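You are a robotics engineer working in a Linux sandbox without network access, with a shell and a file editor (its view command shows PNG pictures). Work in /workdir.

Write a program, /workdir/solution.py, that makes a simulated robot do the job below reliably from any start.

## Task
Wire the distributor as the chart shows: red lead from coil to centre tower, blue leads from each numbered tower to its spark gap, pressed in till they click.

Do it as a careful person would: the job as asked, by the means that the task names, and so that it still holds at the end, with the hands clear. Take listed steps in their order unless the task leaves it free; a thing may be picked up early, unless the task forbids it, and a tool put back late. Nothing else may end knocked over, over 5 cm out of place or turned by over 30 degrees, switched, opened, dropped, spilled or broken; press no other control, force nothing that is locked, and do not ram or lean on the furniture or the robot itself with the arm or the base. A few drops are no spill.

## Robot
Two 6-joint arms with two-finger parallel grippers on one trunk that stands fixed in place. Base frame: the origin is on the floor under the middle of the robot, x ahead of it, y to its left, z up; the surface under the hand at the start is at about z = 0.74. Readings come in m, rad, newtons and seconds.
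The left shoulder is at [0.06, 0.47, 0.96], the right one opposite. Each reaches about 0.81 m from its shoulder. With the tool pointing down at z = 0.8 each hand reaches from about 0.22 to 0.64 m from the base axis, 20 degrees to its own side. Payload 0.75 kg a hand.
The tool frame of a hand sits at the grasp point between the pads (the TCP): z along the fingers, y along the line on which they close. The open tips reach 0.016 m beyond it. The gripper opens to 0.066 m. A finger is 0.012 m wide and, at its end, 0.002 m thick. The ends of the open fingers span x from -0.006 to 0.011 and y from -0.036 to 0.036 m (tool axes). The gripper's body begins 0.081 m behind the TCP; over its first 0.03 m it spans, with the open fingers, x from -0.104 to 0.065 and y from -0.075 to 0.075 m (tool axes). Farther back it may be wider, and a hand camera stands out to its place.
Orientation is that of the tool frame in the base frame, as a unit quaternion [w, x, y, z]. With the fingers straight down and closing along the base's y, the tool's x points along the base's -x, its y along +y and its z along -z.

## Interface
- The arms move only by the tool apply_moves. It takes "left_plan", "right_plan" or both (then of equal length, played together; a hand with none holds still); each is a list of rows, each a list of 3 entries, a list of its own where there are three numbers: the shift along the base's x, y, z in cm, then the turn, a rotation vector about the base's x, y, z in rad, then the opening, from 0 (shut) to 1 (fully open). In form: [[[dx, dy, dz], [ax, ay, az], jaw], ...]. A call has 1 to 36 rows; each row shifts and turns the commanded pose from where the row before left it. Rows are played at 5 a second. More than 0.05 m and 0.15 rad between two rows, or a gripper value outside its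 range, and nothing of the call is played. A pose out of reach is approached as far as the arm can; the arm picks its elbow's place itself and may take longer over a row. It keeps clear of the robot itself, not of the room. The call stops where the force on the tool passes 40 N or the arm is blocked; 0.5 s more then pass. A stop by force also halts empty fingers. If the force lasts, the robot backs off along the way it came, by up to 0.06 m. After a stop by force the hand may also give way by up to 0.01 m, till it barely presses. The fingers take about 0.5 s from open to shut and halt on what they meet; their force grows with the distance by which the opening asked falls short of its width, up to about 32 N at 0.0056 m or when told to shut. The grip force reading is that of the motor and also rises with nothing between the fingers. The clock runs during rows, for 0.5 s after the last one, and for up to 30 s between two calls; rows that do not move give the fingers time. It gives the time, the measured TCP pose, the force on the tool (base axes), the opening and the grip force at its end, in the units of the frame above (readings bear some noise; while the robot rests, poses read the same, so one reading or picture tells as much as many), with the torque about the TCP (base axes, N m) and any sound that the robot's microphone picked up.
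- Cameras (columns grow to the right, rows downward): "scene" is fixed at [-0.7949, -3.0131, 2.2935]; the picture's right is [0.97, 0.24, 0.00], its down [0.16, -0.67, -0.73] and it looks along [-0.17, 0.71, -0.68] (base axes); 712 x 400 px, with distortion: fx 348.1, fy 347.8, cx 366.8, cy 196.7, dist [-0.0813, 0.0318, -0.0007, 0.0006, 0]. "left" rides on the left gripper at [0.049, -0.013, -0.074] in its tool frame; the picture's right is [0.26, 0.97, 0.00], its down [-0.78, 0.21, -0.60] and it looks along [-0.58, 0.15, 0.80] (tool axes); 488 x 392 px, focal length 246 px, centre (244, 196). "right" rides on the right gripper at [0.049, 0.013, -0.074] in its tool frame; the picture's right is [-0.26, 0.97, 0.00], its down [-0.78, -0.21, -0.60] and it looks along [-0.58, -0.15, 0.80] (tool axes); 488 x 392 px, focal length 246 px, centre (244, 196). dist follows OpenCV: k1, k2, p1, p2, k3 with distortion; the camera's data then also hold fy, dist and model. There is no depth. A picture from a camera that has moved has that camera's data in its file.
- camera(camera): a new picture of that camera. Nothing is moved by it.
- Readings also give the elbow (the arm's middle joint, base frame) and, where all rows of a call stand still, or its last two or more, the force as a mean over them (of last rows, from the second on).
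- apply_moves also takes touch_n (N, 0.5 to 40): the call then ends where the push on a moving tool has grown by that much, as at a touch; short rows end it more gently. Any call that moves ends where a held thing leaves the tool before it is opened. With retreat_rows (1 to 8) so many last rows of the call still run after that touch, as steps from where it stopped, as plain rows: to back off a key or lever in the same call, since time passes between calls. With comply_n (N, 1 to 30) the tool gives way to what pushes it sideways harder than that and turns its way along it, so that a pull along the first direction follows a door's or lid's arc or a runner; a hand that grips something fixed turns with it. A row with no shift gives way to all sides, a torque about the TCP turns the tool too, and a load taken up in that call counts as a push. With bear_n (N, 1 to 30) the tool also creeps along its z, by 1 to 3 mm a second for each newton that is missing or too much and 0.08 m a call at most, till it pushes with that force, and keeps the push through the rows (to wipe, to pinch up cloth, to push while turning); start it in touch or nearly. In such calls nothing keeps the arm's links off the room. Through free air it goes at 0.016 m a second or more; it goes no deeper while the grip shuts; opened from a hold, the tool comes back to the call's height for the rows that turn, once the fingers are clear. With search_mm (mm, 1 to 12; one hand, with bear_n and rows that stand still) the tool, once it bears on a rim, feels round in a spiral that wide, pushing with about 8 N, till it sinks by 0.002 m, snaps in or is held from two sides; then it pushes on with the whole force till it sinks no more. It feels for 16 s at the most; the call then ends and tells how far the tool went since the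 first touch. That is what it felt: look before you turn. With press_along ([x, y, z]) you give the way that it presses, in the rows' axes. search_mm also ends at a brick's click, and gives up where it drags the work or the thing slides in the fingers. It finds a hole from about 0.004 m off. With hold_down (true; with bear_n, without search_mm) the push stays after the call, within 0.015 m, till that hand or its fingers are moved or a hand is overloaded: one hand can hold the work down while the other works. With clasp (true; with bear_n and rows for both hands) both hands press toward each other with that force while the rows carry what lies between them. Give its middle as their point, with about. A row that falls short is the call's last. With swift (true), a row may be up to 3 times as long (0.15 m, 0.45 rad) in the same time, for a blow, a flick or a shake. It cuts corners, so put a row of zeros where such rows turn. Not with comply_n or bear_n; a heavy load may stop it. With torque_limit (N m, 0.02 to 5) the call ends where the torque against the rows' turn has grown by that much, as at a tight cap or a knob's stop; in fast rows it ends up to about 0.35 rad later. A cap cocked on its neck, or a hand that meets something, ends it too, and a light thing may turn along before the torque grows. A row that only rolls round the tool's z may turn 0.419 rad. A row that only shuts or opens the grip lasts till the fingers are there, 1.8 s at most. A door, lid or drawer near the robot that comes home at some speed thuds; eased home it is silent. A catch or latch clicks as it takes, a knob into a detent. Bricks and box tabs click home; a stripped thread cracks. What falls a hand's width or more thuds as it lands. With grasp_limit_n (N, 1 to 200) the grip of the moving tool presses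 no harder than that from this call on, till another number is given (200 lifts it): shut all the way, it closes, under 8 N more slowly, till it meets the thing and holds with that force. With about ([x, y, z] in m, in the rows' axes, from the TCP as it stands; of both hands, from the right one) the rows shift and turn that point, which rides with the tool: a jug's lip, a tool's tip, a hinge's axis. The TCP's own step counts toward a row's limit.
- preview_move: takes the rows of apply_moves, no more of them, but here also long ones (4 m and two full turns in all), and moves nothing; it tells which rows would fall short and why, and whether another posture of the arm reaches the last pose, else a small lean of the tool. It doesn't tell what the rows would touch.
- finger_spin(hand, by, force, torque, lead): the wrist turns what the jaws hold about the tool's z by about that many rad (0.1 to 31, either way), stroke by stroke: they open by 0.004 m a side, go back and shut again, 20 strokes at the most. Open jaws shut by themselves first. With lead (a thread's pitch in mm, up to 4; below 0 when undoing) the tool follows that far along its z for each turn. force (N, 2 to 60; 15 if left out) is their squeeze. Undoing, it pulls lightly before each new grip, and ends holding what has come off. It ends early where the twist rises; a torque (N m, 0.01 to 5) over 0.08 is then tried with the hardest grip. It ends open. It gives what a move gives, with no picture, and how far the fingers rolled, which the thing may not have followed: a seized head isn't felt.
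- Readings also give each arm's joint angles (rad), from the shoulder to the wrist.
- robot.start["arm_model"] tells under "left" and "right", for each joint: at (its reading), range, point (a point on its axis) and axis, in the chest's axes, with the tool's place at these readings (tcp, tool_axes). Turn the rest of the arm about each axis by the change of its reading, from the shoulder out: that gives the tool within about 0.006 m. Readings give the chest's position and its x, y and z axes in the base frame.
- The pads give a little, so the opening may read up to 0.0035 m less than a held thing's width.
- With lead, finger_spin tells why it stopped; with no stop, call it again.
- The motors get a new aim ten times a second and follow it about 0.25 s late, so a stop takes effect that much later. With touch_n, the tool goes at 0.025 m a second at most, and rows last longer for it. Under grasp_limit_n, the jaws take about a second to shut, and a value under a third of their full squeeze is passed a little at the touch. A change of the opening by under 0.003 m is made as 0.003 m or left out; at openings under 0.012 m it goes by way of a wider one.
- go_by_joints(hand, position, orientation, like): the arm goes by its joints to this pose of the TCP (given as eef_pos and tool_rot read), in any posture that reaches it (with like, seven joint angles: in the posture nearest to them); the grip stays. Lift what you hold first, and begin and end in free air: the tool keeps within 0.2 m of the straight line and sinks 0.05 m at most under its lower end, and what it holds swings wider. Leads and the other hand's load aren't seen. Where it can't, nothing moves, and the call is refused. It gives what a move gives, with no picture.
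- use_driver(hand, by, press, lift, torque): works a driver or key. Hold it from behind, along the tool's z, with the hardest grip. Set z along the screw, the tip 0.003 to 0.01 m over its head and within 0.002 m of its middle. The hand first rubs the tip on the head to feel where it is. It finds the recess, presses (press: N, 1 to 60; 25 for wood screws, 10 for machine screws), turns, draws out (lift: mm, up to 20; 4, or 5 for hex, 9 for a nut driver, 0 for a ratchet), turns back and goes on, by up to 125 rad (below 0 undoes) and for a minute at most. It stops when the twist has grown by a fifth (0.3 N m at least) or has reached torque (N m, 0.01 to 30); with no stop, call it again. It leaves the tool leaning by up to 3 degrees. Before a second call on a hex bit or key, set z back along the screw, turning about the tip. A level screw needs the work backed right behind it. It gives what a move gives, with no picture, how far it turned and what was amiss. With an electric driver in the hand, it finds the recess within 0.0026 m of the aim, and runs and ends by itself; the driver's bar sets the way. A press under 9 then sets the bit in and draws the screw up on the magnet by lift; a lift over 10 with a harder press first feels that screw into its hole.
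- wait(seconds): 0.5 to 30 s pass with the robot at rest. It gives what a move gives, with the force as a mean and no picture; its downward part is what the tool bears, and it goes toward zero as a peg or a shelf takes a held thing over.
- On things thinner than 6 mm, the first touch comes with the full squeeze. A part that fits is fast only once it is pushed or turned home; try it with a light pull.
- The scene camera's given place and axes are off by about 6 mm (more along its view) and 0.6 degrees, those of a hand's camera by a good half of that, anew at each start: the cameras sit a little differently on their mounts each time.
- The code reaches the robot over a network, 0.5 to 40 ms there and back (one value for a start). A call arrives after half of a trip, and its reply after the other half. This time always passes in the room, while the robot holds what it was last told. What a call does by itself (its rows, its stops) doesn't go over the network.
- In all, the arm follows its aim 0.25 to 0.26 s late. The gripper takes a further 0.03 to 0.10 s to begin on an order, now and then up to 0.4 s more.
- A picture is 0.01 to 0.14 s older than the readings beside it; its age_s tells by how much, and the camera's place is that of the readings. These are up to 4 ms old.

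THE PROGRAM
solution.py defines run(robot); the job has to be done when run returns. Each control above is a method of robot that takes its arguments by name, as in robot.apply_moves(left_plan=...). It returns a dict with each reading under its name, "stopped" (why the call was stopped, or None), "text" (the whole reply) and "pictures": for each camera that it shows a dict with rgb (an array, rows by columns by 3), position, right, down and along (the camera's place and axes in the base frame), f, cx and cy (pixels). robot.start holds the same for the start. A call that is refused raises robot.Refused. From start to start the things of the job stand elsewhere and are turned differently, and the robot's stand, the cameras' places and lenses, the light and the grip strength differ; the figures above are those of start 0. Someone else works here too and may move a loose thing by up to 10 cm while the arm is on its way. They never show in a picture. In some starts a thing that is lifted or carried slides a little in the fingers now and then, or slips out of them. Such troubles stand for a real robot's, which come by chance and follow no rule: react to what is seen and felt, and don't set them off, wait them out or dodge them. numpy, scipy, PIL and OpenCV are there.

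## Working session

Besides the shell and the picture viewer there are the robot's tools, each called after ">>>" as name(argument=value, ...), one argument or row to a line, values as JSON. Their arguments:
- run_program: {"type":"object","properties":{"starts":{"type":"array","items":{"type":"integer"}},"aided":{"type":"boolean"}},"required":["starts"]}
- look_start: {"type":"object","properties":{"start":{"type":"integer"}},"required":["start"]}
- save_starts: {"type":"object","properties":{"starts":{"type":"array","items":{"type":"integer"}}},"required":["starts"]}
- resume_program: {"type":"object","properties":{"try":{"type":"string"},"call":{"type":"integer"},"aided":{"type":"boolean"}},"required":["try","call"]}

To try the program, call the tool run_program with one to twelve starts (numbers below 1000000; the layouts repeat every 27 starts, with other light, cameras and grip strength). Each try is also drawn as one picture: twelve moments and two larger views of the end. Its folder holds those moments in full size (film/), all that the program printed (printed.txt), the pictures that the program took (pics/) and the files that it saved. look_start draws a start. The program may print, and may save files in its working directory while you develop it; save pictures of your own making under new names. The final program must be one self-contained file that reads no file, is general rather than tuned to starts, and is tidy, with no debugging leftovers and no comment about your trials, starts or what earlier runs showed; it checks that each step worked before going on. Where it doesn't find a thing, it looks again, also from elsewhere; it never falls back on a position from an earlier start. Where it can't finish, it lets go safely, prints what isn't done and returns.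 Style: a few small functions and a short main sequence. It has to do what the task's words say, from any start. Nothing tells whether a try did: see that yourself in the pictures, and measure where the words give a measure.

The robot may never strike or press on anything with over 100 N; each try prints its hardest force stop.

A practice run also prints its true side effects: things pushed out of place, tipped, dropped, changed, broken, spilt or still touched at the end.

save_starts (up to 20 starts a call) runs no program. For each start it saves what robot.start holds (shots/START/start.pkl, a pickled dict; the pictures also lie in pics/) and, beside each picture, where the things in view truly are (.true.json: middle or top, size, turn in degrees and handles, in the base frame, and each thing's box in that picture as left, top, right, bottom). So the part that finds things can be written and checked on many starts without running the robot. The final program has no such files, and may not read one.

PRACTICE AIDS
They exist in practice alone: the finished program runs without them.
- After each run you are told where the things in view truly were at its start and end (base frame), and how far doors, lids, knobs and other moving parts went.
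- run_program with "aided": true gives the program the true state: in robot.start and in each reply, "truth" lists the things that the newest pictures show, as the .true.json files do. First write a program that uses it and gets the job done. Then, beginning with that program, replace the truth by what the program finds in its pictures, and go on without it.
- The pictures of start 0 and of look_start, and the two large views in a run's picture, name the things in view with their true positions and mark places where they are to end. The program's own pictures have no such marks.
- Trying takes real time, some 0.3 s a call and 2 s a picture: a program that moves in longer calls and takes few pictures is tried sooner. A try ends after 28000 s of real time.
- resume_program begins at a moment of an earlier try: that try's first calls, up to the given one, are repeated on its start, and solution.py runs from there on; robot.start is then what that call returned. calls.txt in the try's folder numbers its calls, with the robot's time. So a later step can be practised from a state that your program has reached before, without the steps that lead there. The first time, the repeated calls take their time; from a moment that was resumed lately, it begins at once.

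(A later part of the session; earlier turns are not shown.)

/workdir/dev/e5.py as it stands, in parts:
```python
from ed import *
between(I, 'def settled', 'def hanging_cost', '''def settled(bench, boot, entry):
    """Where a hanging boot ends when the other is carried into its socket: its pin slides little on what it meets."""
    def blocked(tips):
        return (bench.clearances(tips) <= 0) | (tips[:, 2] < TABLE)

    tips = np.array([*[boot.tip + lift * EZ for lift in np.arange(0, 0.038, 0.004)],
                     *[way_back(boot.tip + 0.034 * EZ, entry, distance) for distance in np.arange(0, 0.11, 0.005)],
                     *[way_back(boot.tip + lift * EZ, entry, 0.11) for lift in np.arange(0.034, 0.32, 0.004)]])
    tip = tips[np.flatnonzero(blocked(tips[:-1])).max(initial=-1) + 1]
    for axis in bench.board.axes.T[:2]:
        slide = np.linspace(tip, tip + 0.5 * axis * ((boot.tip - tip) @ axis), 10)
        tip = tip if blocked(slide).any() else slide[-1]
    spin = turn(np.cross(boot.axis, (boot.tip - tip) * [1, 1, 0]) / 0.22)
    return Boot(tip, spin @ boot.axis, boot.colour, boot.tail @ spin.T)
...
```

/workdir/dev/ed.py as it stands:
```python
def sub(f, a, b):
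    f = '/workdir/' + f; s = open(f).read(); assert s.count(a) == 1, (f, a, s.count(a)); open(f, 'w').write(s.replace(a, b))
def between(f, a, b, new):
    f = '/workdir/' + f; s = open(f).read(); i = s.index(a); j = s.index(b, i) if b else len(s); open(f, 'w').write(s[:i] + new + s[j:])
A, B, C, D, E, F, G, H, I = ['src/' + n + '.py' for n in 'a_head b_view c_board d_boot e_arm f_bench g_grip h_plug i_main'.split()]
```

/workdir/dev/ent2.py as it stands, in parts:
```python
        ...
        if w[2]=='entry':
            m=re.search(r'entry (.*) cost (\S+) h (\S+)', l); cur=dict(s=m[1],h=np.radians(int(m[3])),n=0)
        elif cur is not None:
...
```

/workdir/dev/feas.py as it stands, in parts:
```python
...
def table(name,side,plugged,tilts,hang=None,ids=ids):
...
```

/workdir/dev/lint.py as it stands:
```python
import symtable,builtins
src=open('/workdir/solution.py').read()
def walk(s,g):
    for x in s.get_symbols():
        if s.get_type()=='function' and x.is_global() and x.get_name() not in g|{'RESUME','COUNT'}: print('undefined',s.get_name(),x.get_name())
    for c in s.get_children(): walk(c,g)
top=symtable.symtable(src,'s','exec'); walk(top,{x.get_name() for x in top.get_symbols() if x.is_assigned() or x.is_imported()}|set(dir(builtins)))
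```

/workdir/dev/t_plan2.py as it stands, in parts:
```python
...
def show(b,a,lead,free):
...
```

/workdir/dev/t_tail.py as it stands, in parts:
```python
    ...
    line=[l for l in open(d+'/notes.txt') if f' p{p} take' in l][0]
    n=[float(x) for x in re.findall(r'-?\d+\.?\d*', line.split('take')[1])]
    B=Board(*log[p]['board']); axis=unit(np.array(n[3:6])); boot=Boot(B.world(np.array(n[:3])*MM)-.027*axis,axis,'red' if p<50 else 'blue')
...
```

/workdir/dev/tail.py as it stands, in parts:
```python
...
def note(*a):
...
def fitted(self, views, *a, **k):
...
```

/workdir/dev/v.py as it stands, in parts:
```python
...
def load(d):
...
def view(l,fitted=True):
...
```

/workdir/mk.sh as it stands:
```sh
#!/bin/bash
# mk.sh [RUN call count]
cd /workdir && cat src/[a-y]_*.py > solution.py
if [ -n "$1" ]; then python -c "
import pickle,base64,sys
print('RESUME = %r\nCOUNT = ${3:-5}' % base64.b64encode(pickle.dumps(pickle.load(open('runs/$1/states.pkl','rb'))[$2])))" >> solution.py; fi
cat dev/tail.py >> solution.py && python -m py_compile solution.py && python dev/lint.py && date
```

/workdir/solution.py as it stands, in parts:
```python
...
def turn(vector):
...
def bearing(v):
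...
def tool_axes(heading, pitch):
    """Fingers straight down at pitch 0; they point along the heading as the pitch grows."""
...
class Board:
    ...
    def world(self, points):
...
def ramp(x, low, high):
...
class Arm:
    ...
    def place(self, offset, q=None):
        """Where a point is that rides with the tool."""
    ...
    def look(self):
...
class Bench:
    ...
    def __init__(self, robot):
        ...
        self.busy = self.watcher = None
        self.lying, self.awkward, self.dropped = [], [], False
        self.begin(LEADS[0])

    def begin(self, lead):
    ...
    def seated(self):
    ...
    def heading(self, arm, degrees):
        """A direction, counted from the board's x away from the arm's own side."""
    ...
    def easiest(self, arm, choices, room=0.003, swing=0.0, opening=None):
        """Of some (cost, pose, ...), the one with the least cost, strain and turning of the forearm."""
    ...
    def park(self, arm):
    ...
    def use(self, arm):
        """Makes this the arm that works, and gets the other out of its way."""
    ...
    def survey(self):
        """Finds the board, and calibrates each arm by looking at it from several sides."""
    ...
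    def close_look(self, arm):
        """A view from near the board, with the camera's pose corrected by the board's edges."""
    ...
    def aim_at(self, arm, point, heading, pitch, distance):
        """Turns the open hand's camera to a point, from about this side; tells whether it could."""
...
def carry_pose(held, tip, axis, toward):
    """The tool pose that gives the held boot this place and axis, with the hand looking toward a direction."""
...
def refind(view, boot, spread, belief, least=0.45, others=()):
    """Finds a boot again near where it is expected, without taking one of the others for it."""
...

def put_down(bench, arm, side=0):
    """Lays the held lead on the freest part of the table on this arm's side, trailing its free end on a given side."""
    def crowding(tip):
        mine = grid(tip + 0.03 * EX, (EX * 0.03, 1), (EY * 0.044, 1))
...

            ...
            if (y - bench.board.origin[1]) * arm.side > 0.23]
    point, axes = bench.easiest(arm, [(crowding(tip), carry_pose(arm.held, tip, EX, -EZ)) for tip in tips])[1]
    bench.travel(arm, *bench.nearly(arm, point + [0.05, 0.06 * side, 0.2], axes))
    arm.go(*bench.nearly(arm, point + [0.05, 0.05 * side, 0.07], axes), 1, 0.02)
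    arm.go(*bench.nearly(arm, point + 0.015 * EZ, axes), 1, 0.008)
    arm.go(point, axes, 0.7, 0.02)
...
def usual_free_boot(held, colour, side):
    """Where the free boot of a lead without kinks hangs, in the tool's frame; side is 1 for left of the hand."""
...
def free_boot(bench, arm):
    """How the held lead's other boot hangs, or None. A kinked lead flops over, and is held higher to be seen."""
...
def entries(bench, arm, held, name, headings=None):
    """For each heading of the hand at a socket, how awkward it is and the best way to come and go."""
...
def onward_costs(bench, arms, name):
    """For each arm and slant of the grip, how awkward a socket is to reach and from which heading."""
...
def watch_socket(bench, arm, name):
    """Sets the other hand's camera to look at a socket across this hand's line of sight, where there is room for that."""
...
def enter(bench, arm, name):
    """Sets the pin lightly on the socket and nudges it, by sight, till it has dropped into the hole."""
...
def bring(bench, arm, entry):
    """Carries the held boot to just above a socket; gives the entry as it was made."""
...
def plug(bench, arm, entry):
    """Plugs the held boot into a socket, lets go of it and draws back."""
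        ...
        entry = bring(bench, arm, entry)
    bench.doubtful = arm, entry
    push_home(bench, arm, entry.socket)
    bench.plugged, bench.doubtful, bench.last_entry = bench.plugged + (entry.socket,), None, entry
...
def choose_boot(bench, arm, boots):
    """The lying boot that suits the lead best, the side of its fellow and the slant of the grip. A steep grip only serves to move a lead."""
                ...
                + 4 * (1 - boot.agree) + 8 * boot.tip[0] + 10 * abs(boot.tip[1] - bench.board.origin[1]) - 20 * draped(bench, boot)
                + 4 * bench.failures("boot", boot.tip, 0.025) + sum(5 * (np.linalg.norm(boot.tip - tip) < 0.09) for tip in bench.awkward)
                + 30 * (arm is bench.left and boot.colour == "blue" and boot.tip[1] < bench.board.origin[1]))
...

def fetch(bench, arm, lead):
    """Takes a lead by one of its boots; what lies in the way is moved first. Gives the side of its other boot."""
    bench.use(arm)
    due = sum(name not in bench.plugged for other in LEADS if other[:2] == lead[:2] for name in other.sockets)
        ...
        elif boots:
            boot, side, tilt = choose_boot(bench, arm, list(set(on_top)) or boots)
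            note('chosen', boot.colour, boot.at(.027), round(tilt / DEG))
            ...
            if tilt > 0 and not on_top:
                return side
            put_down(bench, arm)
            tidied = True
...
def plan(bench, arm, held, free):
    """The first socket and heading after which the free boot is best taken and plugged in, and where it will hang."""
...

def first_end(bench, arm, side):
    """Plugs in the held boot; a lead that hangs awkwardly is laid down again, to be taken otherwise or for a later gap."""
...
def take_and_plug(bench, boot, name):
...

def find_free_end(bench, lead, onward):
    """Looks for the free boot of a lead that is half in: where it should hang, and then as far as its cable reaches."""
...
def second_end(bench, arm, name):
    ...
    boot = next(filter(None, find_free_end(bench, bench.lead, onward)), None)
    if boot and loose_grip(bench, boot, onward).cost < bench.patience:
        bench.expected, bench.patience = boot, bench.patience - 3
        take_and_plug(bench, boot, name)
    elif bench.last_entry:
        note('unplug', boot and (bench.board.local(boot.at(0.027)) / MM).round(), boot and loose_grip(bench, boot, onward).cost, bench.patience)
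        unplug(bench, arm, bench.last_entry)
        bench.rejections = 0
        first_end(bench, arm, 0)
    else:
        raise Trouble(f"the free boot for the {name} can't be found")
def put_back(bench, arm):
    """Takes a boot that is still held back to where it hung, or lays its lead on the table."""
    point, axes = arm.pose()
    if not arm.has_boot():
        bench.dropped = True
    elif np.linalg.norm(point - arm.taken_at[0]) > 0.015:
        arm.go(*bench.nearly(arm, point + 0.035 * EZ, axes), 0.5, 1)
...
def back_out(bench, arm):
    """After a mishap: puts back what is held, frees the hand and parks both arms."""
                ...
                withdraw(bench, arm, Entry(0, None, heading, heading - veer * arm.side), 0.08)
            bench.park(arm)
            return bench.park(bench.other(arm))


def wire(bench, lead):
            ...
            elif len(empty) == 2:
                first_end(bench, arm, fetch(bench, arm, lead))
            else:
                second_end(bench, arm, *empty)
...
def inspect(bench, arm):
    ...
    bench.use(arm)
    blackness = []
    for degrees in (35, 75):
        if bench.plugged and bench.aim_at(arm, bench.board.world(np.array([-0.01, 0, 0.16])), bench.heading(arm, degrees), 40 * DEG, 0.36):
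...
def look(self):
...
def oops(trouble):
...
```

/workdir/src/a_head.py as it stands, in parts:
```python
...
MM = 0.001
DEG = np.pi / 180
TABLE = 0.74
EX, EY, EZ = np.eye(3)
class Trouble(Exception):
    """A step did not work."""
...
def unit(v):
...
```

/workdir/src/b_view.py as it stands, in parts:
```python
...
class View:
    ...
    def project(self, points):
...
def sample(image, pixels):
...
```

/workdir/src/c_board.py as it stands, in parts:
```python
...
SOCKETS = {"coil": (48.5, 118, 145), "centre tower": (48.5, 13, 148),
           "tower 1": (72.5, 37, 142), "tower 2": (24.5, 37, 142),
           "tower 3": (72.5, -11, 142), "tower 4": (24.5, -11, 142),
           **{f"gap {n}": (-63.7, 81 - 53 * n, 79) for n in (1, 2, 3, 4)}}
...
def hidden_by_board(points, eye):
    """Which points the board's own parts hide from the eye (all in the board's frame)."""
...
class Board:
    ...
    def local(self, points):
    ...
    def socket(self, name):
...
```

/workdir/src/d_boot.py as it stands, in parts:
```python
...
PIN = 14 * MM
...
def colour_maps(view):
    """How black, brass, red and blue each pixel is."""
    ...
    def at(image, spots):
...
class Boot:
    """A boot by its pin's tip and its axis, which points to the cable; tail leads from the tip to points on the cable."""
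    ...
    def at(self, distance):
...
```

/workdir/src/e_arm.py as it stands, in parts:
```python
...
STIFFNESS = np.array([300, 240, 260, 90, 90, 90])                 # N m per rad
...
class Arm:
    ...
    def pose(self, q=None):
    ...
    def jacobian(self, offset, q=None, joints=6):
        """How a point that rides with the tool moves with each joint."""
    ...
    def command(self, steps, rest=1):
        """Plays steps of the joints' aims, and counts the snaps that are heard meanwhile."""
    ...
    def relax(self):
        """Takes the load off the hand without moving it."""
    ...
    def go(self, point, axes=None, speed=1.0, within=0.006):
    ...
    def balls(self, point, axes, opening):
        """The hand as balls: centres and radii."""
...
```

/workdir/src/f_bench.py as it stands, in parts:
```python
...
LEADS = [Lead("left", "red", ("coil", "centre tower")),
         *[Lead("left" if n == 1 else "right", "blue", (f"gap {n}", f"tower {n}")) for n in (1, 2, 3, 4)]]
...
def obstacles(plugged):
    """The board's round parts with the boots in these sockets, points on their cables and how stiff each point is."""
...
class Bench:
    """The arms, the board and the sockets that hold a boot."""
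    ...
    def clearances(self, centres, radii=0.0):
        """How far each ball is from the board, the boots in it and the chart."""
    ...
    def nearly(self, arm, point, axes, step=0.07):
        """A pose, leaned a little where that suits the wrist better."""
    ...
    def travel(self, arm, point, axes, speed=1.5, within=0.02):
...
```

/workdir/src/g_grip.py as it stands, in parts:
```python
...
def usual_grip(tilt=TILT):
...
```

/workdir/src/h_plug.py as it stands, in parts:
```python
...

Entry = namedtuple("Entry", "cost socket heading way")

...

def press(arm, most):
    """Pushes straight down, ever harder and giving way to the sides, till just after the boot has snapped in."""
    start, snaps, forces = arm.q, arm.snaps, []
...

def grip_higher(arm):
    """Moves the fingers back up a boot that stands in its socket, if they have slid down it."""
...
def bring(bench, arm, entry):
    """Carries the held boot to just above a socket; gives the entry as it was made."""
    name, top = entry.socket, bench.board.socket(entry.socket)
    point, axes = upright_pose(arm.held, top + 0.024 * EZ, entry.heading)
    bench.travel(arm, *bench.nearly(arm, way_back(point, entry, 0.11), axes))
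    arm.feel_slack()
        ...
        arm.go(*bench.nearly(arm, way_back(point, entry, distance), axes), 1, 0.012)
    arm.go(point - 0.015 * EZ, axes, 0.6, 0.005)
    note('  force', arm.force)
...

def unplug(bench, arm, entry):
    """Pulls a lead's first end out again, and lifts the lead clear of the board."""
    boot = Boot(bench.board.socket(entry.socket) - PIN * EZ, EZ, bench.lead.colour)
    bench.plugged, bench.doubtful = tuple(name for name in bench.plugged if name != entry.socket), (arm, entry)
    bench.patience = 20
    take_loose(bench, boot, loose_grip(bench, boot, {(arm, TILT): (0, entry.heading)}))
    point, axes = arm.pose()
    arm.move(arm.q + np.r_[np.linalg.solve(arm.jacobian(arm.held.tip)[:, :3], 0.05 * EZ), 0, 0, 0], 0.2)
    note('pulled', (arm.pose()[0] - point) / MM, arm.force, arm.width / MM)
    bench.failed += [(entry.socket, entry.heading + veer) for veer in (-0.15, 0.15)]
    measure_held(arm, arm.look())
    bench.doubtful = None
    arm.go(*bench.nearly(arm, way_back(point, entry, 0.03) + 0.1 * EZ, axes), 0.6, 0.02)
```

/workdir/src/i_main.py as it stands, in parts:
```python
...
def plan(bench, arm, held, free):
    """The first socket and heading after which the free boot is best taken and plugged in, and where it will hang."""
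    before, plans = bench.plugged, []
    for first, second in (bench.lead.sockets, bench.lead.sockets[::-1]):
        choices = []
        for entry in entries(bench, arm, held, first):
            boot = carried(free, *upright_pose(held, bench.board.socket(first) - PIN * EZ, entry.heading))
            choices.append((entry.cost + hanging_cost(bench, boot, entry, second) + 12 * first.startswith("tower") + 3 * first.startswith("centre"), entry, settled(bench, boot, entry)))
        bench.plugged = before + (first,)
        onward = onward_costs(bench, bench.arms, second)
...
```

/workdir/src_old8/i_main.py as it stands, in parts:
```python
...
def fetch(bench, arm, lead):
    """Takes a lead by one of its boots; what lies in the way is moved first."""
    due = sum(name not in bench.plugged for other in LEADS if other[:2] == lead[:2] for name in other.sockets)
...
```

```bash
cd /workdir/dev && cat lib.py | head -20; cat > stall.py <<'EOF'
from t_plan2 import *
import glob,re
ORDER=[n for l in LEADS for n in l.sockets]
rows=[]
for f in sorted(glob.glob('../runs/0[23][8901]_start*/notes.txt')):
    if f[8:11] not in('028','029','030','031'): continue
    held=e=None; hand=None
    for l in open(f):
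        w=l.split()
        if ' held ' in l: n=[float(x) for x in re.findall(r'-?\d+\.?\d*',l.split('held')[1])]; ax=np.array(n[3:6]); held=Boot(np.array(n[:3])*MM-GRIP_AT*ax,ax)
        if ' entry ' in l:
            m=re.search(r'entry (.*) cost (\S+) h (\S+)',l); e=(m[1],float(m[2]),int(m[3]))
        if ' press ' in l and e:
            name,c,h=e; e=None
            if not name.startswith('tower'): continue
            b=Bench(R); b.board=Board(.43,0,0); b.plugged=tuple(ORDER[:ORDER.index(name)]); a=b.left if h<0 or name=='tower 1' else b.right
            p,ax=upright_pose(held,b.board.socket(name)-PIN*EZ,h*DEG); cs,rs=a.balls(p,ax,.015); _,pts,st=obstacles(b.plugged)
            pts=pts[st>=.7]; pts=np.vstack([pts]+[(a_+b_)/2 for a_,b_ in zip(pts,pts[1:]) if np.linalg.norm(a_-b_)<.03]); g=cdist(pts,b.board.local(cs))-rs; i,j=np.unravel_index(g[:,28:].argmin(),g[:,28:].shape)
            rows.append((name,a.name[0],round(g[:,28:].min()/MM),round(b.clearances(cs[28:],rs[28:]).min()/MM),round(b.clearances(cs[:28],rs[:28]).min()/MM),h,round(np.arcsin(-held.axis[2])/DEG),'ok' if '*' in l else 'STALL '+f[8:-10].replace('start','')+' '+w[-1]))
for r in sorted(rows):
    if r[0] in('tower 1','tower 2') and r[1]=='l' and (r[2]<9 or r[-1]!='ok') or r[-1]!='ok': print(*r)
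print(len(rows))
EOF
python stall.py
```

```text
import os,sys,pickle,time,glob,json; sys.path[:0]=['/workdir/dev','/workdir']
exec(''.join(open(f).read() for f in sorted(glob.glob('/workdir/src/[a-y]_*.py'))))
from mont import mont
np.set_printoptions(precision=3,suppress=True,linewidth=170)
def canvas(v,k=1,tag=''):
    im=cv2.resize(np.ascontiguousarray((v.rgb*255).astype(np.uint8)[::-1,::-1,::-1]),None,fx=k,fy=k,interpolation=cv2.INTER_CUBIC)
    cv2.putText(im,tag,(3,16),0,0.55,(0,255,255),2); return im
def pix(im,v,P):
    k=im.shape[1]/488; return [(int((487.5-u)*k),int((391.5-w)*k)) for u,w in np.clip(v.project(np.atleast_2d(P)),-2000,2000)]
def dots(im,v,P,c=(0,255,0)):
    for u,w in pix(im,v,P):
        if im.shape[1]>600: cv2.circle(im,(u,w),1,c,-1)
        elif 0<=u<im.shape[1] and 0<=w<im.shape[0]: im[w,u]=c
note=lambda *a:None
def mark(im,v,b,text=''):
    a,c=pix(im,v,[b.tip,b.at(.054)]); cv2.line(im,a,c,(0,255,0) if b.colour=='blue' else (255,0,255),1); cv2.circle(im,a,3,(0,255,255)); cv2.putText(im,text,(a[0]-10,a[1]+14),0,0.4,(0,0,255))
tower 1 l -6 5 6 -69 38 STALL 028_10 35/2
tower 1 l -6 11 2 -64 37 ok
tower 1 l -1 4 6 -42 29 ok
tower 1 l -1 4 7 -43 29 ok
tower 1 l 0 17 7 -30 38 ok
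tower 1 l 5 15 6 -30 34 ok
tower 1 l 5 16 7 -30 34 ok
tower 1 l 6 10 6 -33 30 ok
tower 1 l 6 11 7 -33 30 ok
tower 1 l 7 12 7 -30 30 ok
tower 1 l 7 14 8 -30 30 ok
tower 1 l 7 16 7 -30 32 ok
tower 1 l 8 13 6 -31 30 ok
tower 1 l 8 13 9 -30 27 ok
tower 1 l 8 13 9 -29 30 ok
tower 1 l 8 14 6 -29 31 ok
tower 1 l 8 14 7 -30 30 ok
tower 1 l 8 14 8 -30 29 ok
tower 1 l 8 15 8 -30 30 ok
tower 1 l 9 13 5 -30 29 STALL 029_25 36/3/6
tower 1 l 10 13 8 -29 27 STALL 028_17 32/2
tower 2 l -5 21 6 -60 45 ok
tower 2 l -2 21 7 -4 30 ok
tower 2 l 4 16 7 -63 38 ok
tower 2 l 5 19 5 -59 39 ok
tower 2 l 6 10 6 -68 30 STALL 031_19 32/1/10
tower 2 l 6 18 6 -64 37 ok
tower 2 l 7 23 7 -53 41 ok
tower 2 l 8 13 9 -65 30 ok
tower 2 l 14 18 10 -60 30 STALL 031_22 30/1/5
tower 2 l 16 22 4 -39 30 STALL 029_18 -0/1/20
tower 2 r 10 13 5 76 35 STALL 031_1 30/1/7
tower 2 r 17 13 5 84 37 STALL 029_17 40/4/1
tower 2 r 18 14 5 83 37 STALL 029_18 30/1/7
tower 3 r 29 19 9 64 22 STALL 029_8 30/6/5
tower 3 r 31 18 6 60 29 STALL 028_8 31/7
tower 3 r 41 23 8 76 38 STALL 031_12 28/3/8
tower 4 r 2 20 8 25 30 STALL 028_8 29/6
116
```

```bash
cd /workdir/dev && python w.py 4 0.8 031_0:105,111,153,162 031_18:103,109,118,187 && ls -t ../pics | head -1
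```

```text
a.png
```

View /workdir/pics/a.png

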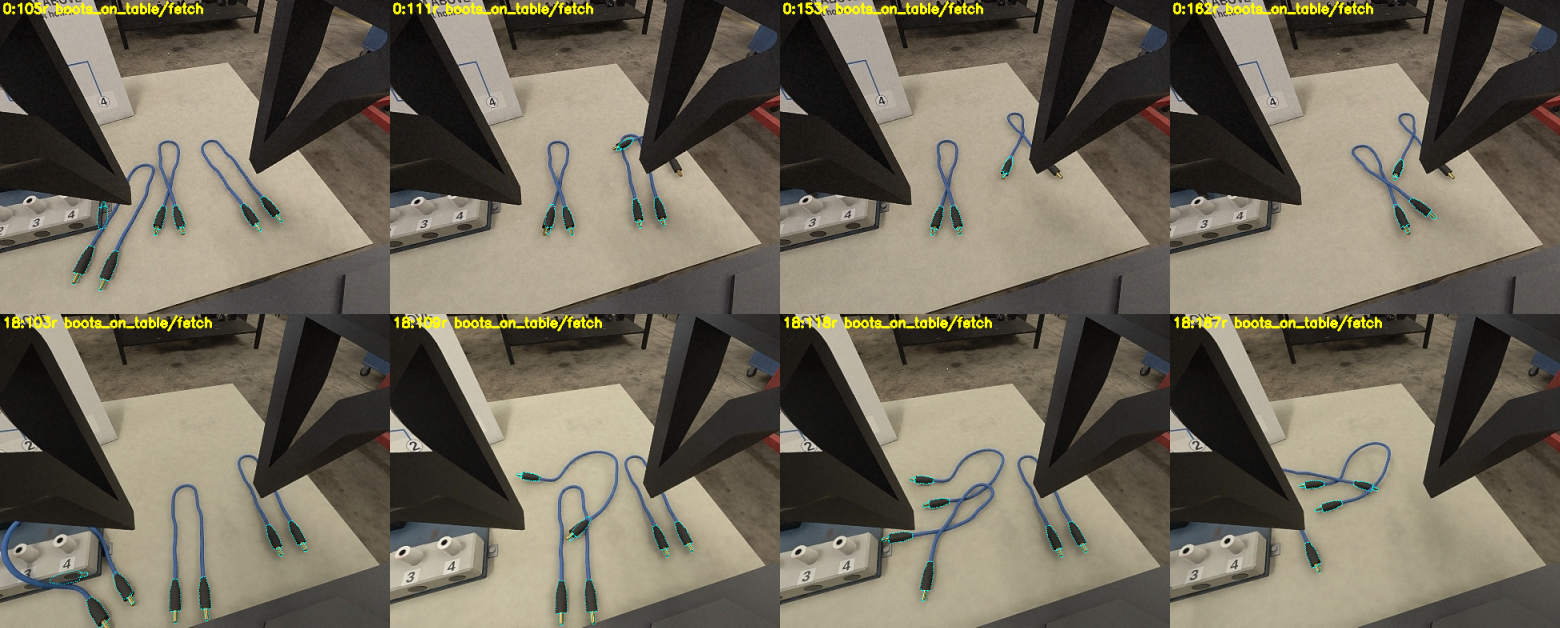

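```bash
cd /workdir && for r in 029 030 031; do for f in runs/${r}_start*/notes.txt; do grep -E " free | plan | take |OOPS| entry | unplug " $f | sed 's/  */ /g; s/\[ /[/g; s/ \]/]/g; s/\. / /g; s/\.\]/]/g; s/\b0\.\([0-9]\)/.\1/g; s/^c[0-9]* p[0-9]* //; s/ ((.*//; s/ cost / $/' | awk -v f=$(echo $f | sed 's/runs.0//; s/.notes.txt//; s/start//') '/^free/{fr=$2" "$3" "$4} /^plan/{p=($3==2&&$2=="gap")?$6" "$7" "$8:""} /^entry gap 2/{e=$6"/"$8} /^OOPS/{p=""} /^take|^unplug/{if(p)print f, fr, e, p, $0; p=""}'; done; done | cut -c1-140
```

```text
29_1 [7 2 -140] 10/68 [-57 -22 64] take l [-150 -31 20] [.44 .47 .77] $4.61 h 19 -.59 30 28
29_17 [4 -32 -20] 71/71 [-32 -32 72] take r [-46 -43 73] [-.33 -.04 .94] $8.90 h 143 -.25 38 28
29_18 [-0 -56 -75] 42/42 [-24 -65 41] take l [-95 -102 66] [.43 .03 .9] $5.55 h -24 -.39 30 28
29_20 [8 -32 -33] 11/40 [-50 -55 79] take r [-51 -41 76] [.02 .37 .93] $10.05 h 125 -.30 38 28
29_21 [-6 69 -113] 69/69 [-130 -7 31] take l [-134 -28 28] [-.05 .11 .99] $3.82 h -43 .11 38 28
29_22 [-5 67 -89] 95/95 [-130 -36 27] take l [-130 -29 29] [-.19 -.07 .98] $3.41 h -43 .10 38 28
29_23 [-2 -66 -82] 36/36 [-18 -74 42] take l [-97 -73 66] [.4 -.19 .9] $4.33 h -10 -.43 30 28
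29_24 [-7 -62 -84] 42/42 [-25 -73 44] take l [-96 -84 66] [.47 -.05 .88] $6.10 h -24 -.46 30 28
29_25 [-13 60 -87] 75/75 [-125 -22 29] take l [-128 -10 28] [-.17 .03 .98] $4.18 h -49 .14 38 28
29_26 [1 -68 -80] 45/45 [-15 -72 44] take l [-95 -86 66] [.49 -.04 .87] $3.97 h 11 -.48 30 28
29_8 [-3 64 -85] 79/79 [-127 -16 27] take l [-121 -33 29] [-.27 .13 .96] $4.59 h 42 .11 38 28
30_17 [-1 -74 -123] -4/-61 [-123 -65 26] take l [-111 -86 26] [.05 -.11 .99] $18.22 h -37 -.10 38 28
30_24 [-1 -58 -77] 35/35 [-93 -94 67] take l [-96 -91 66] [.46 -.04 .89] $5.14 h -30 -.43 30 28
30_7 [-2 -68 -83] 41/41 [-92 -108 64] take l [-96 -93 66] [.49 -.01 .87] $2.62 h 3 -.49 30 28
31_0 [10 -59 -85] 77/77 [-19 -86 76] unplug [7 -37 30] 40.32 21.30
31_1 [13 -67 -90] 77/77 [-17 -89 63] take r [-37 -152 66] [.4 .57 .72] $12.80 h 83 -.65 38 28
31_11 [-10 -62 -87] 41/41 [-92 -104 59] take l [-96 -78 66] [.46 -.12 .88] $2.58 h 4 -.46 30 28
31_12 [-1 72 -84] 36/36 [-126 27 51] take l [-110 25 27] [-.1 .14 .99] $9.34 h -1 .11 38 28
31_18 [5 -37 7] 100/100 [-28 -14 99] unplug None None 26.56
31_19 [61 34 -88] 115/115 [-96 -37 77] take l [-101 -20 77] [.02 .37 .93] $4.51 h 8 -.08 30 28
31_2 [-93 -78 -84] 95/95 [22 -111 40] unplug [-6 -32 37] 70.54 19.75
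31_22 [-59 34 -132] -10/-10 [-173 28 24] take l [-290 -44 97] [.92 .35 -.16] $6.97 h 134 -.93 30 28
31_23 [-8 -66 -86] 35/35 [-93 -105 58] take l [-97 -89 66] [.43 -.06 .9] $3.42 h -11 -.44 30 28
31_3 [-13 67 -93] 86/86 [-132 -32 27] take l [-128 -21 26] [-.19 -.13 .97] $16.38 h -90 -.13 30 22
31_6 [-49 -56 -177] 83/83 [-28 -197 20] take r [-90 -248 19] [.97 .2 -.14] $13.83 h 111 -.77 38 28
```

```bash
cd /workdir/dev && cat > e1.py <<'EOF'
from ed import *
sub(H, 'Entry = namedtuple("Entry", "cost socket heading way")', 'Entry = namedtuple("Entry", "cost socket heading way rise", defaults=[0])    # rise keeps a low-hanging free boot off the table')
between(H, 'def press(', 'def grip_higher', '''def bear(arm, force, travel):
    """Pushes down, or pulls up, ever harder and giving way to the sides: till just after a snap, or so much travel."""
    start, snaps, forces = arm.q, arm.snaps, []
    with suppress(Trouble):
        for _ in range(16):
            last = arm.snaps > snaps and force > 0
            growth = np.clip(arm.force[2] - force, *sorted([0, -4 * np.sign(force)]))
            step = arm.jacobian(arm.held.tip).T @ np.r_[0.5 * arm.force[:2], growth] / STIFFNESS
            step[3:] += 0.3 * (start - arm.q)[3:]
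            arm.command([step / 2] * 2)
            forces.append(f'{arm.force[2]:.0f}/{np.hypot(*arm.force[:2]):.0f}/{(arm.pose(start)[0] - arm.pose()[0])[2] / MM:.0f}' + '*' * (arm.snaps > snaps))
            if last or abs(arm.pose(start)[0][2] - arm.pose()[0][2]) > travel:
                break
    arm.relax()
    note('  press', *forces)


''')
sub(H, 'press(arm, most)\n', 'bear(arm, most, 0.018)\n')
sub(H, '''    name, top = entry.socket, bench.board.socket(entry.socket)
    point, axes = upright_pose(arm.held, top + 0.024 * EZ, entry.heading)
''', '''    name, top, height = entry.socket, bench.board.socket(entry.socket), 0.024 + entry.rise
    point, axes = upright_pose(arm.held, top + height * EZ, entry.heading)
''')
sub(H, '''    point, axes = upright_pose(arm.held, top + 0.024 * EZ, entry.heading)
    for distance''', '''    point, axes = upright_pose(arm.held, top + height * EZ, entry.heading)
    for distance''')
sub(H, 'arm.go(point - 0.015 * EZ, axes, 0.6, 0.005)', 'arm.go(*upright_pose(arm.held, top + 0.009 * EZ, entry.heading), 0.6, 0.005)')
between(H, '\ndef unplug', None, '''

def unplug(bench, arm, entry):
    """Pulls a lead's first end out again, and lifts the lead clear of the board."""
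    boot = Boot(bench.board.socket(entry.socket) - PIN * EZ, EZ, bench.lead.colour)
    take_loose(bench, boot, loose_grip(bench, boot, {(arm, TILT): (0, entry.heading)}))
    bench.plugged, bench.doubtful = tuple(name for name in bench.plugged if name != entry.socket), (arm, entry)
    point, axes = arm.pose()
    bear(arm, -36, 0.02)
    if arm.pose()[0][2] - point[2] < 0.016 or pin_offset(bench, arm, entry.socket, True)[0][2] < 0:
        raise Trouble(f"the boot won't come out of the {entry.socket}")
    bench.doubtful = None
    bench.failed.append((entry.socket, entry.heading))
    arm.go(*bench.nearly(arm, way_back(point, entry, 0.03) + 0.12 * EZ, axes), 0.6, 0.02)
''')
between(I, 'def settled(', '    for axis in bench.board.axes.T[:2]', '''def settled(bench, boot, entry):
    """Where a hanging boot ends when the other is carried into its socket: its pin slides little on what it meets squarely."""
    def blocked(tips, depth=0.0):
        return np.all([(bench.clearances(tips + step) <= 0) | (tips[:, 2] + step[2] < TABLE)
                       for step in depth * np.array([EX, -EX, EY, -EY, EZ])], axis=0)

    height = 0.034 + entry.rise
    tips = np.array([*[boot.tip + lift * EZ for lift in np.arange(0, height + 0.004, 0.004)],
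                     *[way_back(boot.tip + height * EZ, entry, distance) for distance in np.arange(0, 0.11, 0.005)],
                     *[way_back(boot.tip + lift * EZ, entry, 0.11) for lift in np.arange(height, 0.32, 0.004)]])
    tips = tips[np.flatnonzero(blocked(tips, 0.008)).max(initial=0):]
    tip = tips[blocked(tips).argmin()]
''')
sub(I, '''    before, plans = bench.plugged, []
''', '''    before, plans, rise = bench.plugged, [], np.clip((held.tip - free.tip) @ held.axis - 0.078, 0, 0.1)
''')
sub(I, '''            boot = carried(free, *upright_pose(held, bench.board.socket(first) - PIN * EZ, entry.heading))
            choices.append((entry.cost + hanging_cost(bench, boot, entry, second) + 12 * first.startswith("tower") + 3 * first.startswith("centre"), entry, settled(bench, boot, entry)))
''', '''            entry = entry._replace(rise=rise)
            boot = carried(free, *upright_pose(held, bench.board.socket(first) - PIN * EZ, entry.heading))
            cost = entry.cost + hanging_cost(bench, boot, entry, second) + 12 * first.startswith("tower") + 3 * first.startswith("centre")
            choices.append((cost, entry, settled(bench, boot, entry)))
''')
EOF
python e1.py && cat > t_l2.py <<'EOF'
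from t_plan2 import *
def F(a,m,ax):
    U=upright_pose(a.held,0*EZ,0)[1]; ax=unit(np.array(ax))@U
    return Boot(a.held.at(.027)+np.array(m)*MM@U-.027*ax,ax,'blue')
if __name__=='__main__':
  for xy,m,ax in (((.43,.04),(10,-59,-85),(.06,-.2,.98)),((.43,-.01),(16,-72,-104),(.09,-.27,.96)),((.43,-.01),(13,-67,-90),(.09,-.19,.98)),((.38,-.06),(29,-64,-111),(.03,-.25,.97)),((.38,-.06),(17,-69,-84),(0,-.2,.98)),((.38,.08),(-8,-67,-90),(0,-.24,.97)),((.38,.08),(26,-66,-82),(0,-.17,.99)),((.38,.08),(-93,-78,-84),(.3,-.19,.93)),((.43,-.01),(-1,-74,-123),(0,-.2,.97)),((.48,.03),(-59,34,-132),(0,.2,.97)),((.38,.08),(6,-52,-190),(0.09,-.18,.97))):
    b=Bench(R); b.board=Board(*xy,0); b.plugged=LEADS[0].sockets+LEADS[1].sockets; b.lead=LEADS[2]; a=b.busy=b.right; a.held=usual_grip()
    print(xy,m,show(b,a,b.lead,F(a,m,ax)),{k:round(v) for k,v in usual_costs(b,a).items() if k})
EOF
time python t_l2.py
```

```text
(0.43, 0.04) (10, -59, -85) 13 g2 h10 e0 B-96,-86,61 l-24 t30 2 > -60 3 {1: 16, -1: 11}
(0.43, -0.01) (16, -72, -104) 13 g2 h35 e0 B-90,-102,68 l-16 t30 2 > -65 3 {1: 17, -1: 11}
(0.43, -0.01) (13, -67, -90) 13 g2 h35 e0 B-91,-99,68 l-10 t30 2 > -65 3 {1: 17, -1: 11}
(0.38, -0.06) (29, -64, -111) 17 g2 h10 e0 B-94,-89,64 l-30 t30 2 > -40 4 {1: 21, -1: 13}
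(0.38, -0.06) (17, -69, -84) 16 g2 h40 e0 B-88,-100,71 l-24 t30 3 > -40 4 {1: 21, -1: 13}
(0.38, 0.08) (-8, -67, -90) 13 g2 h45 e0 B-91,-112,69 l-4 t30 1 > -60 3 {1: 22, -1: 12}
(0.38, 0.08) (26, -66, -82) 12 g2 h40 e0 B-90,-95,73 l17 t30 1 > -60 3 {1: 22, -1: 12}
(0.38, 0.08) (-93, -78, -84) 10 g2 h90 e0 B14,-118,40 l21 t38 2 > -60 5 {1: 22, -1: 12}
(0.43, -0.01) (-1, -74, -123) 13 g2 h30 e0 B-93,-108,65 l-17 t30 1 > -65 3 {1: 17, -1: 11}
(0.48, 0.03) (-59, 34, -132) 14 g2 h5 e0 B-125,4,28 l22 t30 1 > -60 3 {1: 9, -1: 11}
(0.38, 0.08) (6, -52, -190) 20 g2 h45 e0 B-89,-90,57 l16 t30 7 > -60 3 {1: 22, -1: 12}
real	1m15.641s
user	1m15.732s
sys	0m0.048s
```

```bash
cd /workdir/dev && sed -i 's/held.axis - 0.078, 0, 0.1)/held.axis - 0.083, 0, 0.1)/' ../src/i_main.py && cat w.py | head -20; python - <<'EOF'
import pickle
L=pickle.load(open('/workdir/runs/031_start11/log.pkl','rb')); e=L[150]; print(e['tag']); print(str(e['truth'])[:900])
EOF
```

```text
# usage: w.py cols scale RUN:idx,idx RUN:idx ...
from v import *
ims=[]; k=float(sys.argv[2])
for a in sys.argv[3:]:
    run,ids=a.split(':'); log=pickle.load(open(f"/workdir/runs/{run.split('_')[0]}_start{run.split('_')[1]}/log.pkl",'rb'))
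    for i in map(int,ids.split(',')):
        l=log[i]; v=view(l); im=canvas(v,max(k,1),f"{run.split('_')[1]}:{i}{l['arm'][0]} {l['tag'][:22]}")
        for tip,axis,ag in l['fits']:
            if ag>.4 or len(l['fits'])<3: dots(im,v,Boot(tip,axis).edges(v.eye)[0],(255,255,0))
        ims.append(im)
mont(ims,'/workdir/pics/a.png',int(sys.argv[1]),min(k,1))
close_look/pin_offset
[{'name': 'red ignition lead', 'centre': [0.51, 0.148, 0.986], 'corners': [[0.51, 0.189, 0.952], [0.48, 0.204, 0.923], [0.48, 0.1, 0.926], [0.535, 0.13, 1.047]], 'top_z': 1.048}, {'name': 'lead boot', 'centre': [0.48, 0.1, 0.901], 'size': [0.016, 0.016, 0.054], 'yaw': -112.0, 'tilt': 1, 'foot_top_z': [0.874, 0.928]}, {'name': 'lead boot', 'centre': [0.48, 0.204, 0.898], 'size': [0.016, 0.016, 0.054], 'yaw': 167.0, 'tilt': 2, 'foot_top_z': [0.871, 0.926]}, {'name': 'blue ignition lead', 'centre': [0.418, 0.083, 0.965], 'corners': [[0.503, 0.124, 0.92], [0.368, 0.115, 0.856], [0.391, 0.028, 1.012], [0.503, 0.124, 0.92]], 'top_z': 1.031}, {'name': 'lead boot', 'centre': [0.503, 0.124, 0.895], 'size': [0.016, 0.016, 0.054], 'yaw': -74.0, 'tilt': 2, 'foot_top_z': [0.868, 0.923]}, {'name': 'lead boot', 'centre': [0.368, 0.115, 0.831], 'size': [0.016, 0.016, 0.054], 'yaw': -102.0, 'tilt': 1, 'f
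```

```bash
cd /workdir/dev && cat > t_fill.py <<'EOF'
from v import *
import collections
res=collections.defaultdict(list)
for f in sorted(glob.glob('../runs/031_start*/log.pkl')):
    log=pickle.load(open(f,'rb'))
    for i,l in enumerate(log):
        if not l['tag'].startswith('close_look') or 'pin_off' in l['tag'] and l['width']<.06 or 'take_loose' in l['tag'] or 'bring' in l['tag']: continue
        if 'pin_off' in l['tag'] and i%5: continue
        v=view(l); b=Board(*l['board']); maps=colour_maps(v); boots=np.array([t['centre'] for t in l['truth'] if t['name']=='lead boot']).reshape(-1,3)
        for n in SOCKETS:
            top=b.socket(n); d=np.linalg.norm(top-v.eye); el=np.arcsin((v.eye-top)[2]/d)/DEG; spots=top+np.outer(np.arange(.016,.029,.002),EZ); px=v.project(spots)
            if d>.3 or not (30<el<70) or not (130<px[0,0]<360 and 30<px[0,1]<360) or hidden_by_board(b.local(spots),b.local(v.eye)).any(): continue
            dist=np.linalg.norm(boots-top-.013*EZ,axis=1).min(initial=1)
            if .012<dist<.028 or 'pin_off' in l['tag']: continue
            black=sample(maps,px[None])[0,:,0].mean(); v.board=b
            g=Boot(top-PIN*EZ,EZ); fit=g.fitted([v],lambda f_:np.r_[(f_.tip-g.tip)/[.002,.002,.005],(f_.axis-EZ)/.05],(3,2,2))
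            res[n.split()[0],dist<.012].append((black,fit.agree))
for k in sorted(res):
    a=np.array(res[k]); print(k,len(a),'black',np.percentile(a[:,0],[2,10,25,50,75,90,98]).round(2),'agree',np.percentile(a[:,1],[2,10,50,90,98]).round(2))
EOF
time python t_fill.py
```

```text
('centre', np.True_) 9 black [0.36 0.85 1.   1.   1.   1.   1.  ] agree [0.06 0.26 0.69 0.96 0.97]
('coil', np.True_) 15 black [0. 0. 1. 1. 1. 1. 1.] agree [0.01 0.08 0.74 0.88 0.89]
('gap', np.False_) 66 black [0.   0.   0.   0.08 0.41 0.85 1.  ] agree [0.06 0.09 0.21 0.33 0.38]
('gap', np.True_) 81 black [0.39 1.   1.   1.   1.   1.   1.  ] agree [0.52 0.61 0.82 0.96 0.98]
('tower', np.False_) 42 black [0.   0.   0.   0.   0.07 0.95 1.  ] agree [0.01 0.14 0.26 0.48 0.57]
('tower', np.True_) 11 black [0.31 0.32 1.   1.   1.   1.   1.  ] agree [0.07 0.13 0.56 0.84 0.85]
real	0m9.664s
user	0m9.828s
sys	0m0.245s
```

```bash
cd /workdir/dev && cat > e2.py <<'EOF'
from ed import *
sub(F, "self.lying, self.awkward, self.dropped = [], [], False", "self.lying, self.awkward, self.dropped = [], [], False\n        self.side = 0    # of the held boot's fellow: 1 is to the left, 0 unknown")
between(G, 'def put_down(', '    def crowding', '''def put_down(bench, arm, V=2):
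    """Lays the held lead on the freest part of the table on this arm's side; set down steeply, its legs don't cross."""
''')
between(G, '    point, axes = bench.easiest(arm, [(crowding(tip)', '    arm.go(*bench.nearly(arm, point + 0.015 * EZ', '''    _, (point, axes), tip = bench.easiest(arm, [(crowding(tip), carry_pose(arm.held, tip, EX, -EZ), tip) for tip in tips])
    dx, dy, most = [(0.05, 0.08, 0), (-0.04, 0.08, 0), (-0.02, 0.03, 45), (0, 0.02, 75)][V]
    for height in (0.2, 0.06):
        slopes = [(-slope / 20, turn(-EY * slope * DEG)) for slope in range(0, most + 1, 15)]
        bench.travel(arm, *bench.easiest(arm, [(cost, carry_pose(arm.held, tip + [dx, dy * bench.side, height], spin[:, 0], -spin[:, 2]))
                                               for cost, spin in slopes])[1], 1.2)
''')
sub(I, 'what lies in the way is moved first. Gives the side of its other boot."""', 'what lies in the way is moved first."""')
sub(I, 'boot, side, tilt = choose_boot(', 'boot, bench.side, tilt = choose_boot(')
sub(I, '                return side\n', '                return\n')
sub(I, 'sum(5 * (np.linalg.norm(boot.tip - tip) < 0.09) for tip in bench.awkward)', 'sum(5 * (np.linalg.norm(boot.tip - tip) < near) for tip in bench.awkward for near in (0.025, 0.09))')
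between(I, 'def first_end(', 'def find_free_end', '''def first_end(bench, arm):
    """Plugs in the held boot; a lead that hangs awkwardly is laid down again, to be taken otherwise or for a later gap."""
    free = free_boot(bench, arm) or usual_free_boot(arm.held, bench.lead.colour, bench.side or arm.side)
    bench.side = np.sign(free.at(0.15)[1])
    cost, entry, bench.expected = plan(bench, arm, arm.held, free)
    note('plan', entry.socket, round(entry.heading / DEG), 'cost', cost, (bench.board.local(bench.expected.at(0.027)) / MM).round(), bench.expected.axis.round(2))
    crossed_legs = bench.lead.colour == "blue" and (arm.held.at(0.027) - free.at(0.027)) @ arm.held.axis < 0.06
    if bench.rejections <= (bench.lead in LEADS[2:4]) + crossed_legs:
        if crossed_legs or cost > 7 and cost > min(usual_costs(bench, arm).values()) + 6:
            bench.rejections += 1
            put_down(bench, arm)
            bench.awkward.append(bench.choice[1])
            raise Trouble("the lead hangs awkwardly from this boot")
    bench.patience = max(cost, 6) + 8
    plug(bench, arm, entry)


def blackness(view, boot):
    return sample(colour_maps(view), view.project(boot.at(np.arange(0.03, 0.043, 0.002)[:, None]))[None])[0, :, 0].mean()


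def filled(bench, arm, name):
    """Looks from three sides whether a boot stands in a socket."""
    boot, signs = Boot(bench.board.socket(name) - 0.011 * EZ, EZ), []
    bench.use(arm)
    for degrees in (15, 50, 85):
        if bench.aim_at(arm, boot.at(0.03), bench.heading(arm, degrees), 38 * DEG, 0.21):
            view, agree = bench.close_look(arm), 0
            with suppress(Trouble):
                agree = refind(view, boot, 0.006, lambda fit: np.r_[(fit.tip - boot.tip) / [0.002, 0.002, 0.006], (fit.axis - EZ) / 0.1], 0.3).agree
            signs.append(blackness(view, boot) * ramp(agree, 0.15, 0.55))
            note('filled', name, blackness(view, boot), agree)
    return sum(signs) > 0.4 * len(signs)


def resume(bench, arm, name):
    """Looks whether a mishap has left the boot standing in its socket, and if so presses it home."""
    if filled(bench, arm, name):
        boot = Boot(bench.board.socket(name) - 0.011 * EZ, EZ, bench.lead.colour)
        grip = loose_grip(bench, boot, onward_costs(bench, bench.arms, name))
        take_loose(bench, boot, grip)
        plug(bench, grip.arm, *entries(bench, grip.arm, grip.arm.held, name, [bearing(grip.toward)]))
    bench.doubtful = None


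''')
sub(I, '''    if boot and loose_grip(bench, boot, onward).cost < bench.patience:
        bench.expected, bench.patience = boot, bench.patience - 3
        take_and_plug(bench, boot, name)
''', '''    if boot and (grip := loose_grip(bench, boot, onward)).cost < bench.patience:
        bench.expected, bench.patience = boot, bench.patience - 3
        take_loose(bench, boot, grip)
        plug(bench, grip.arm, min(entries(bench, grip.arm, grip.arm.held, name)))
''')
sub(I, '''        unplug(bench, arm, bench.last_entry)
        bench.rejections = 0
        first_end(bench, arm, 0)
''', '''        bench.rejections, bench.patience = 0, bench.patience + 10
        unplug(bench, arm, bench.last_entry)
        first_end(bench, arm)
''')
sub(I, '                first_end(bench, arm, fetch(bench, arm, lead))\n', '                fetch(bench, arm, lead)\n                first_end(bench, arm)\n')
sub(I, '''    """Takes a boot that is still held back to where it hung, or lays its lead on the table."""
    point, axes = arm.pose()
''', '''    """Takes a boot that is still held back to where it hung, or lays its lead on the table, unless it stands in its socket."""
    point, axes = arm.pose()
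    stands = bench.doubtful and np.linalg.norm(arm.place(arm.held.at(PIN)) - bench.board.socket(bench.doubtful[1])) < 0.009
''')
sub(I, 'elif np.linalg.norm(point - arm.taken_at[0]) > 0.015:', 'elif not stands and np.linalg.norm(point - arm.taken_at[0]) > 0.015:')
sub(H, '    bench.doubtful = arm, entry\n', '    bench.doubtful = arm, entry.socket\n')
sub(H, 'if name != entry.socket), (arm, entry)', 'if name != entry.socket), (arm, entry.socket)')
between(I, '    blackness = []\n', '    bench.park(arm)\n\n\ndef run', '''    views = [bench.close_look(arm) for degrees in (35, 75)
             if bench.aim_at(arm, bench.board.world(np.array([-0.01, 0, 0.16])), bench.heading(arm, degrees), 40 * DEG, 0.36)]
    note('inspect', [[round(blackness(view, boot), 1) for boot in bench.seated()] for view in views])
    bench.plugged = tuple(name for name, boot in zip(bench.plugged, bench.seated())
                          if any(blackness(view, boot) > 0.3 for view in views) or any(filled(bench, hand, name) for hand in bench.arms))
''')
EOF
python e2.py && cat > exp.py <<'EOF'

def _run(robot):
    bench = Bench(robot); bench.survey(); k = int(bench.board.origin[0] * 1e6) % 4
    for i, lead in enumerate(LEADS[1:]):
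        bench.begin(lead); arm = getattr(bench, lead.hand); V = (i + k) % 4
        try:
            fetch(bench, arm, lead); put_down(bench, arm, V); tip = bench.choice[1]; bench.awkward += [tip] * 3
            bench.travel(arm, *bench.nearly(arm, np.r_[.22, tip[1], 1.02], tool_axes(0, 4 * DEG)), 2); arm.grip(.066); arm.look(); note('PUT', V, bench.side, tip)
        except Trouble as t: oops(t); back_out(bench, arm)
    bench.begin(LEADS[3]); arm = bench.right; bench.rejections = 5
    fetch(bench, arm, bench.lead); first_end(bench, arm)
    unplug(bench, arm, bench.last_entry)
    entry = bring(bench, arm, bench.last_entry); bench.doubtful = arm, entry.socket; bench.choice = entry.socket, entry.heading
    watch_socket(bench, arm, entry.socket); enter(bench, arm, entry.socket); bear(arm, 9, .008); pin_offset(bench, arm, entry.socket)
    back_out(bench, arm); note('empty?', filled(bench, arm, 'gap 2')); resume(bench, *bench.doubtful); note(bench.plugged)
EOF
cd .. && ./mk.sh && cat dev/exp.py >> solution.py
```

```text
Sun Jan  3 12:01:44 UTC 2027
```

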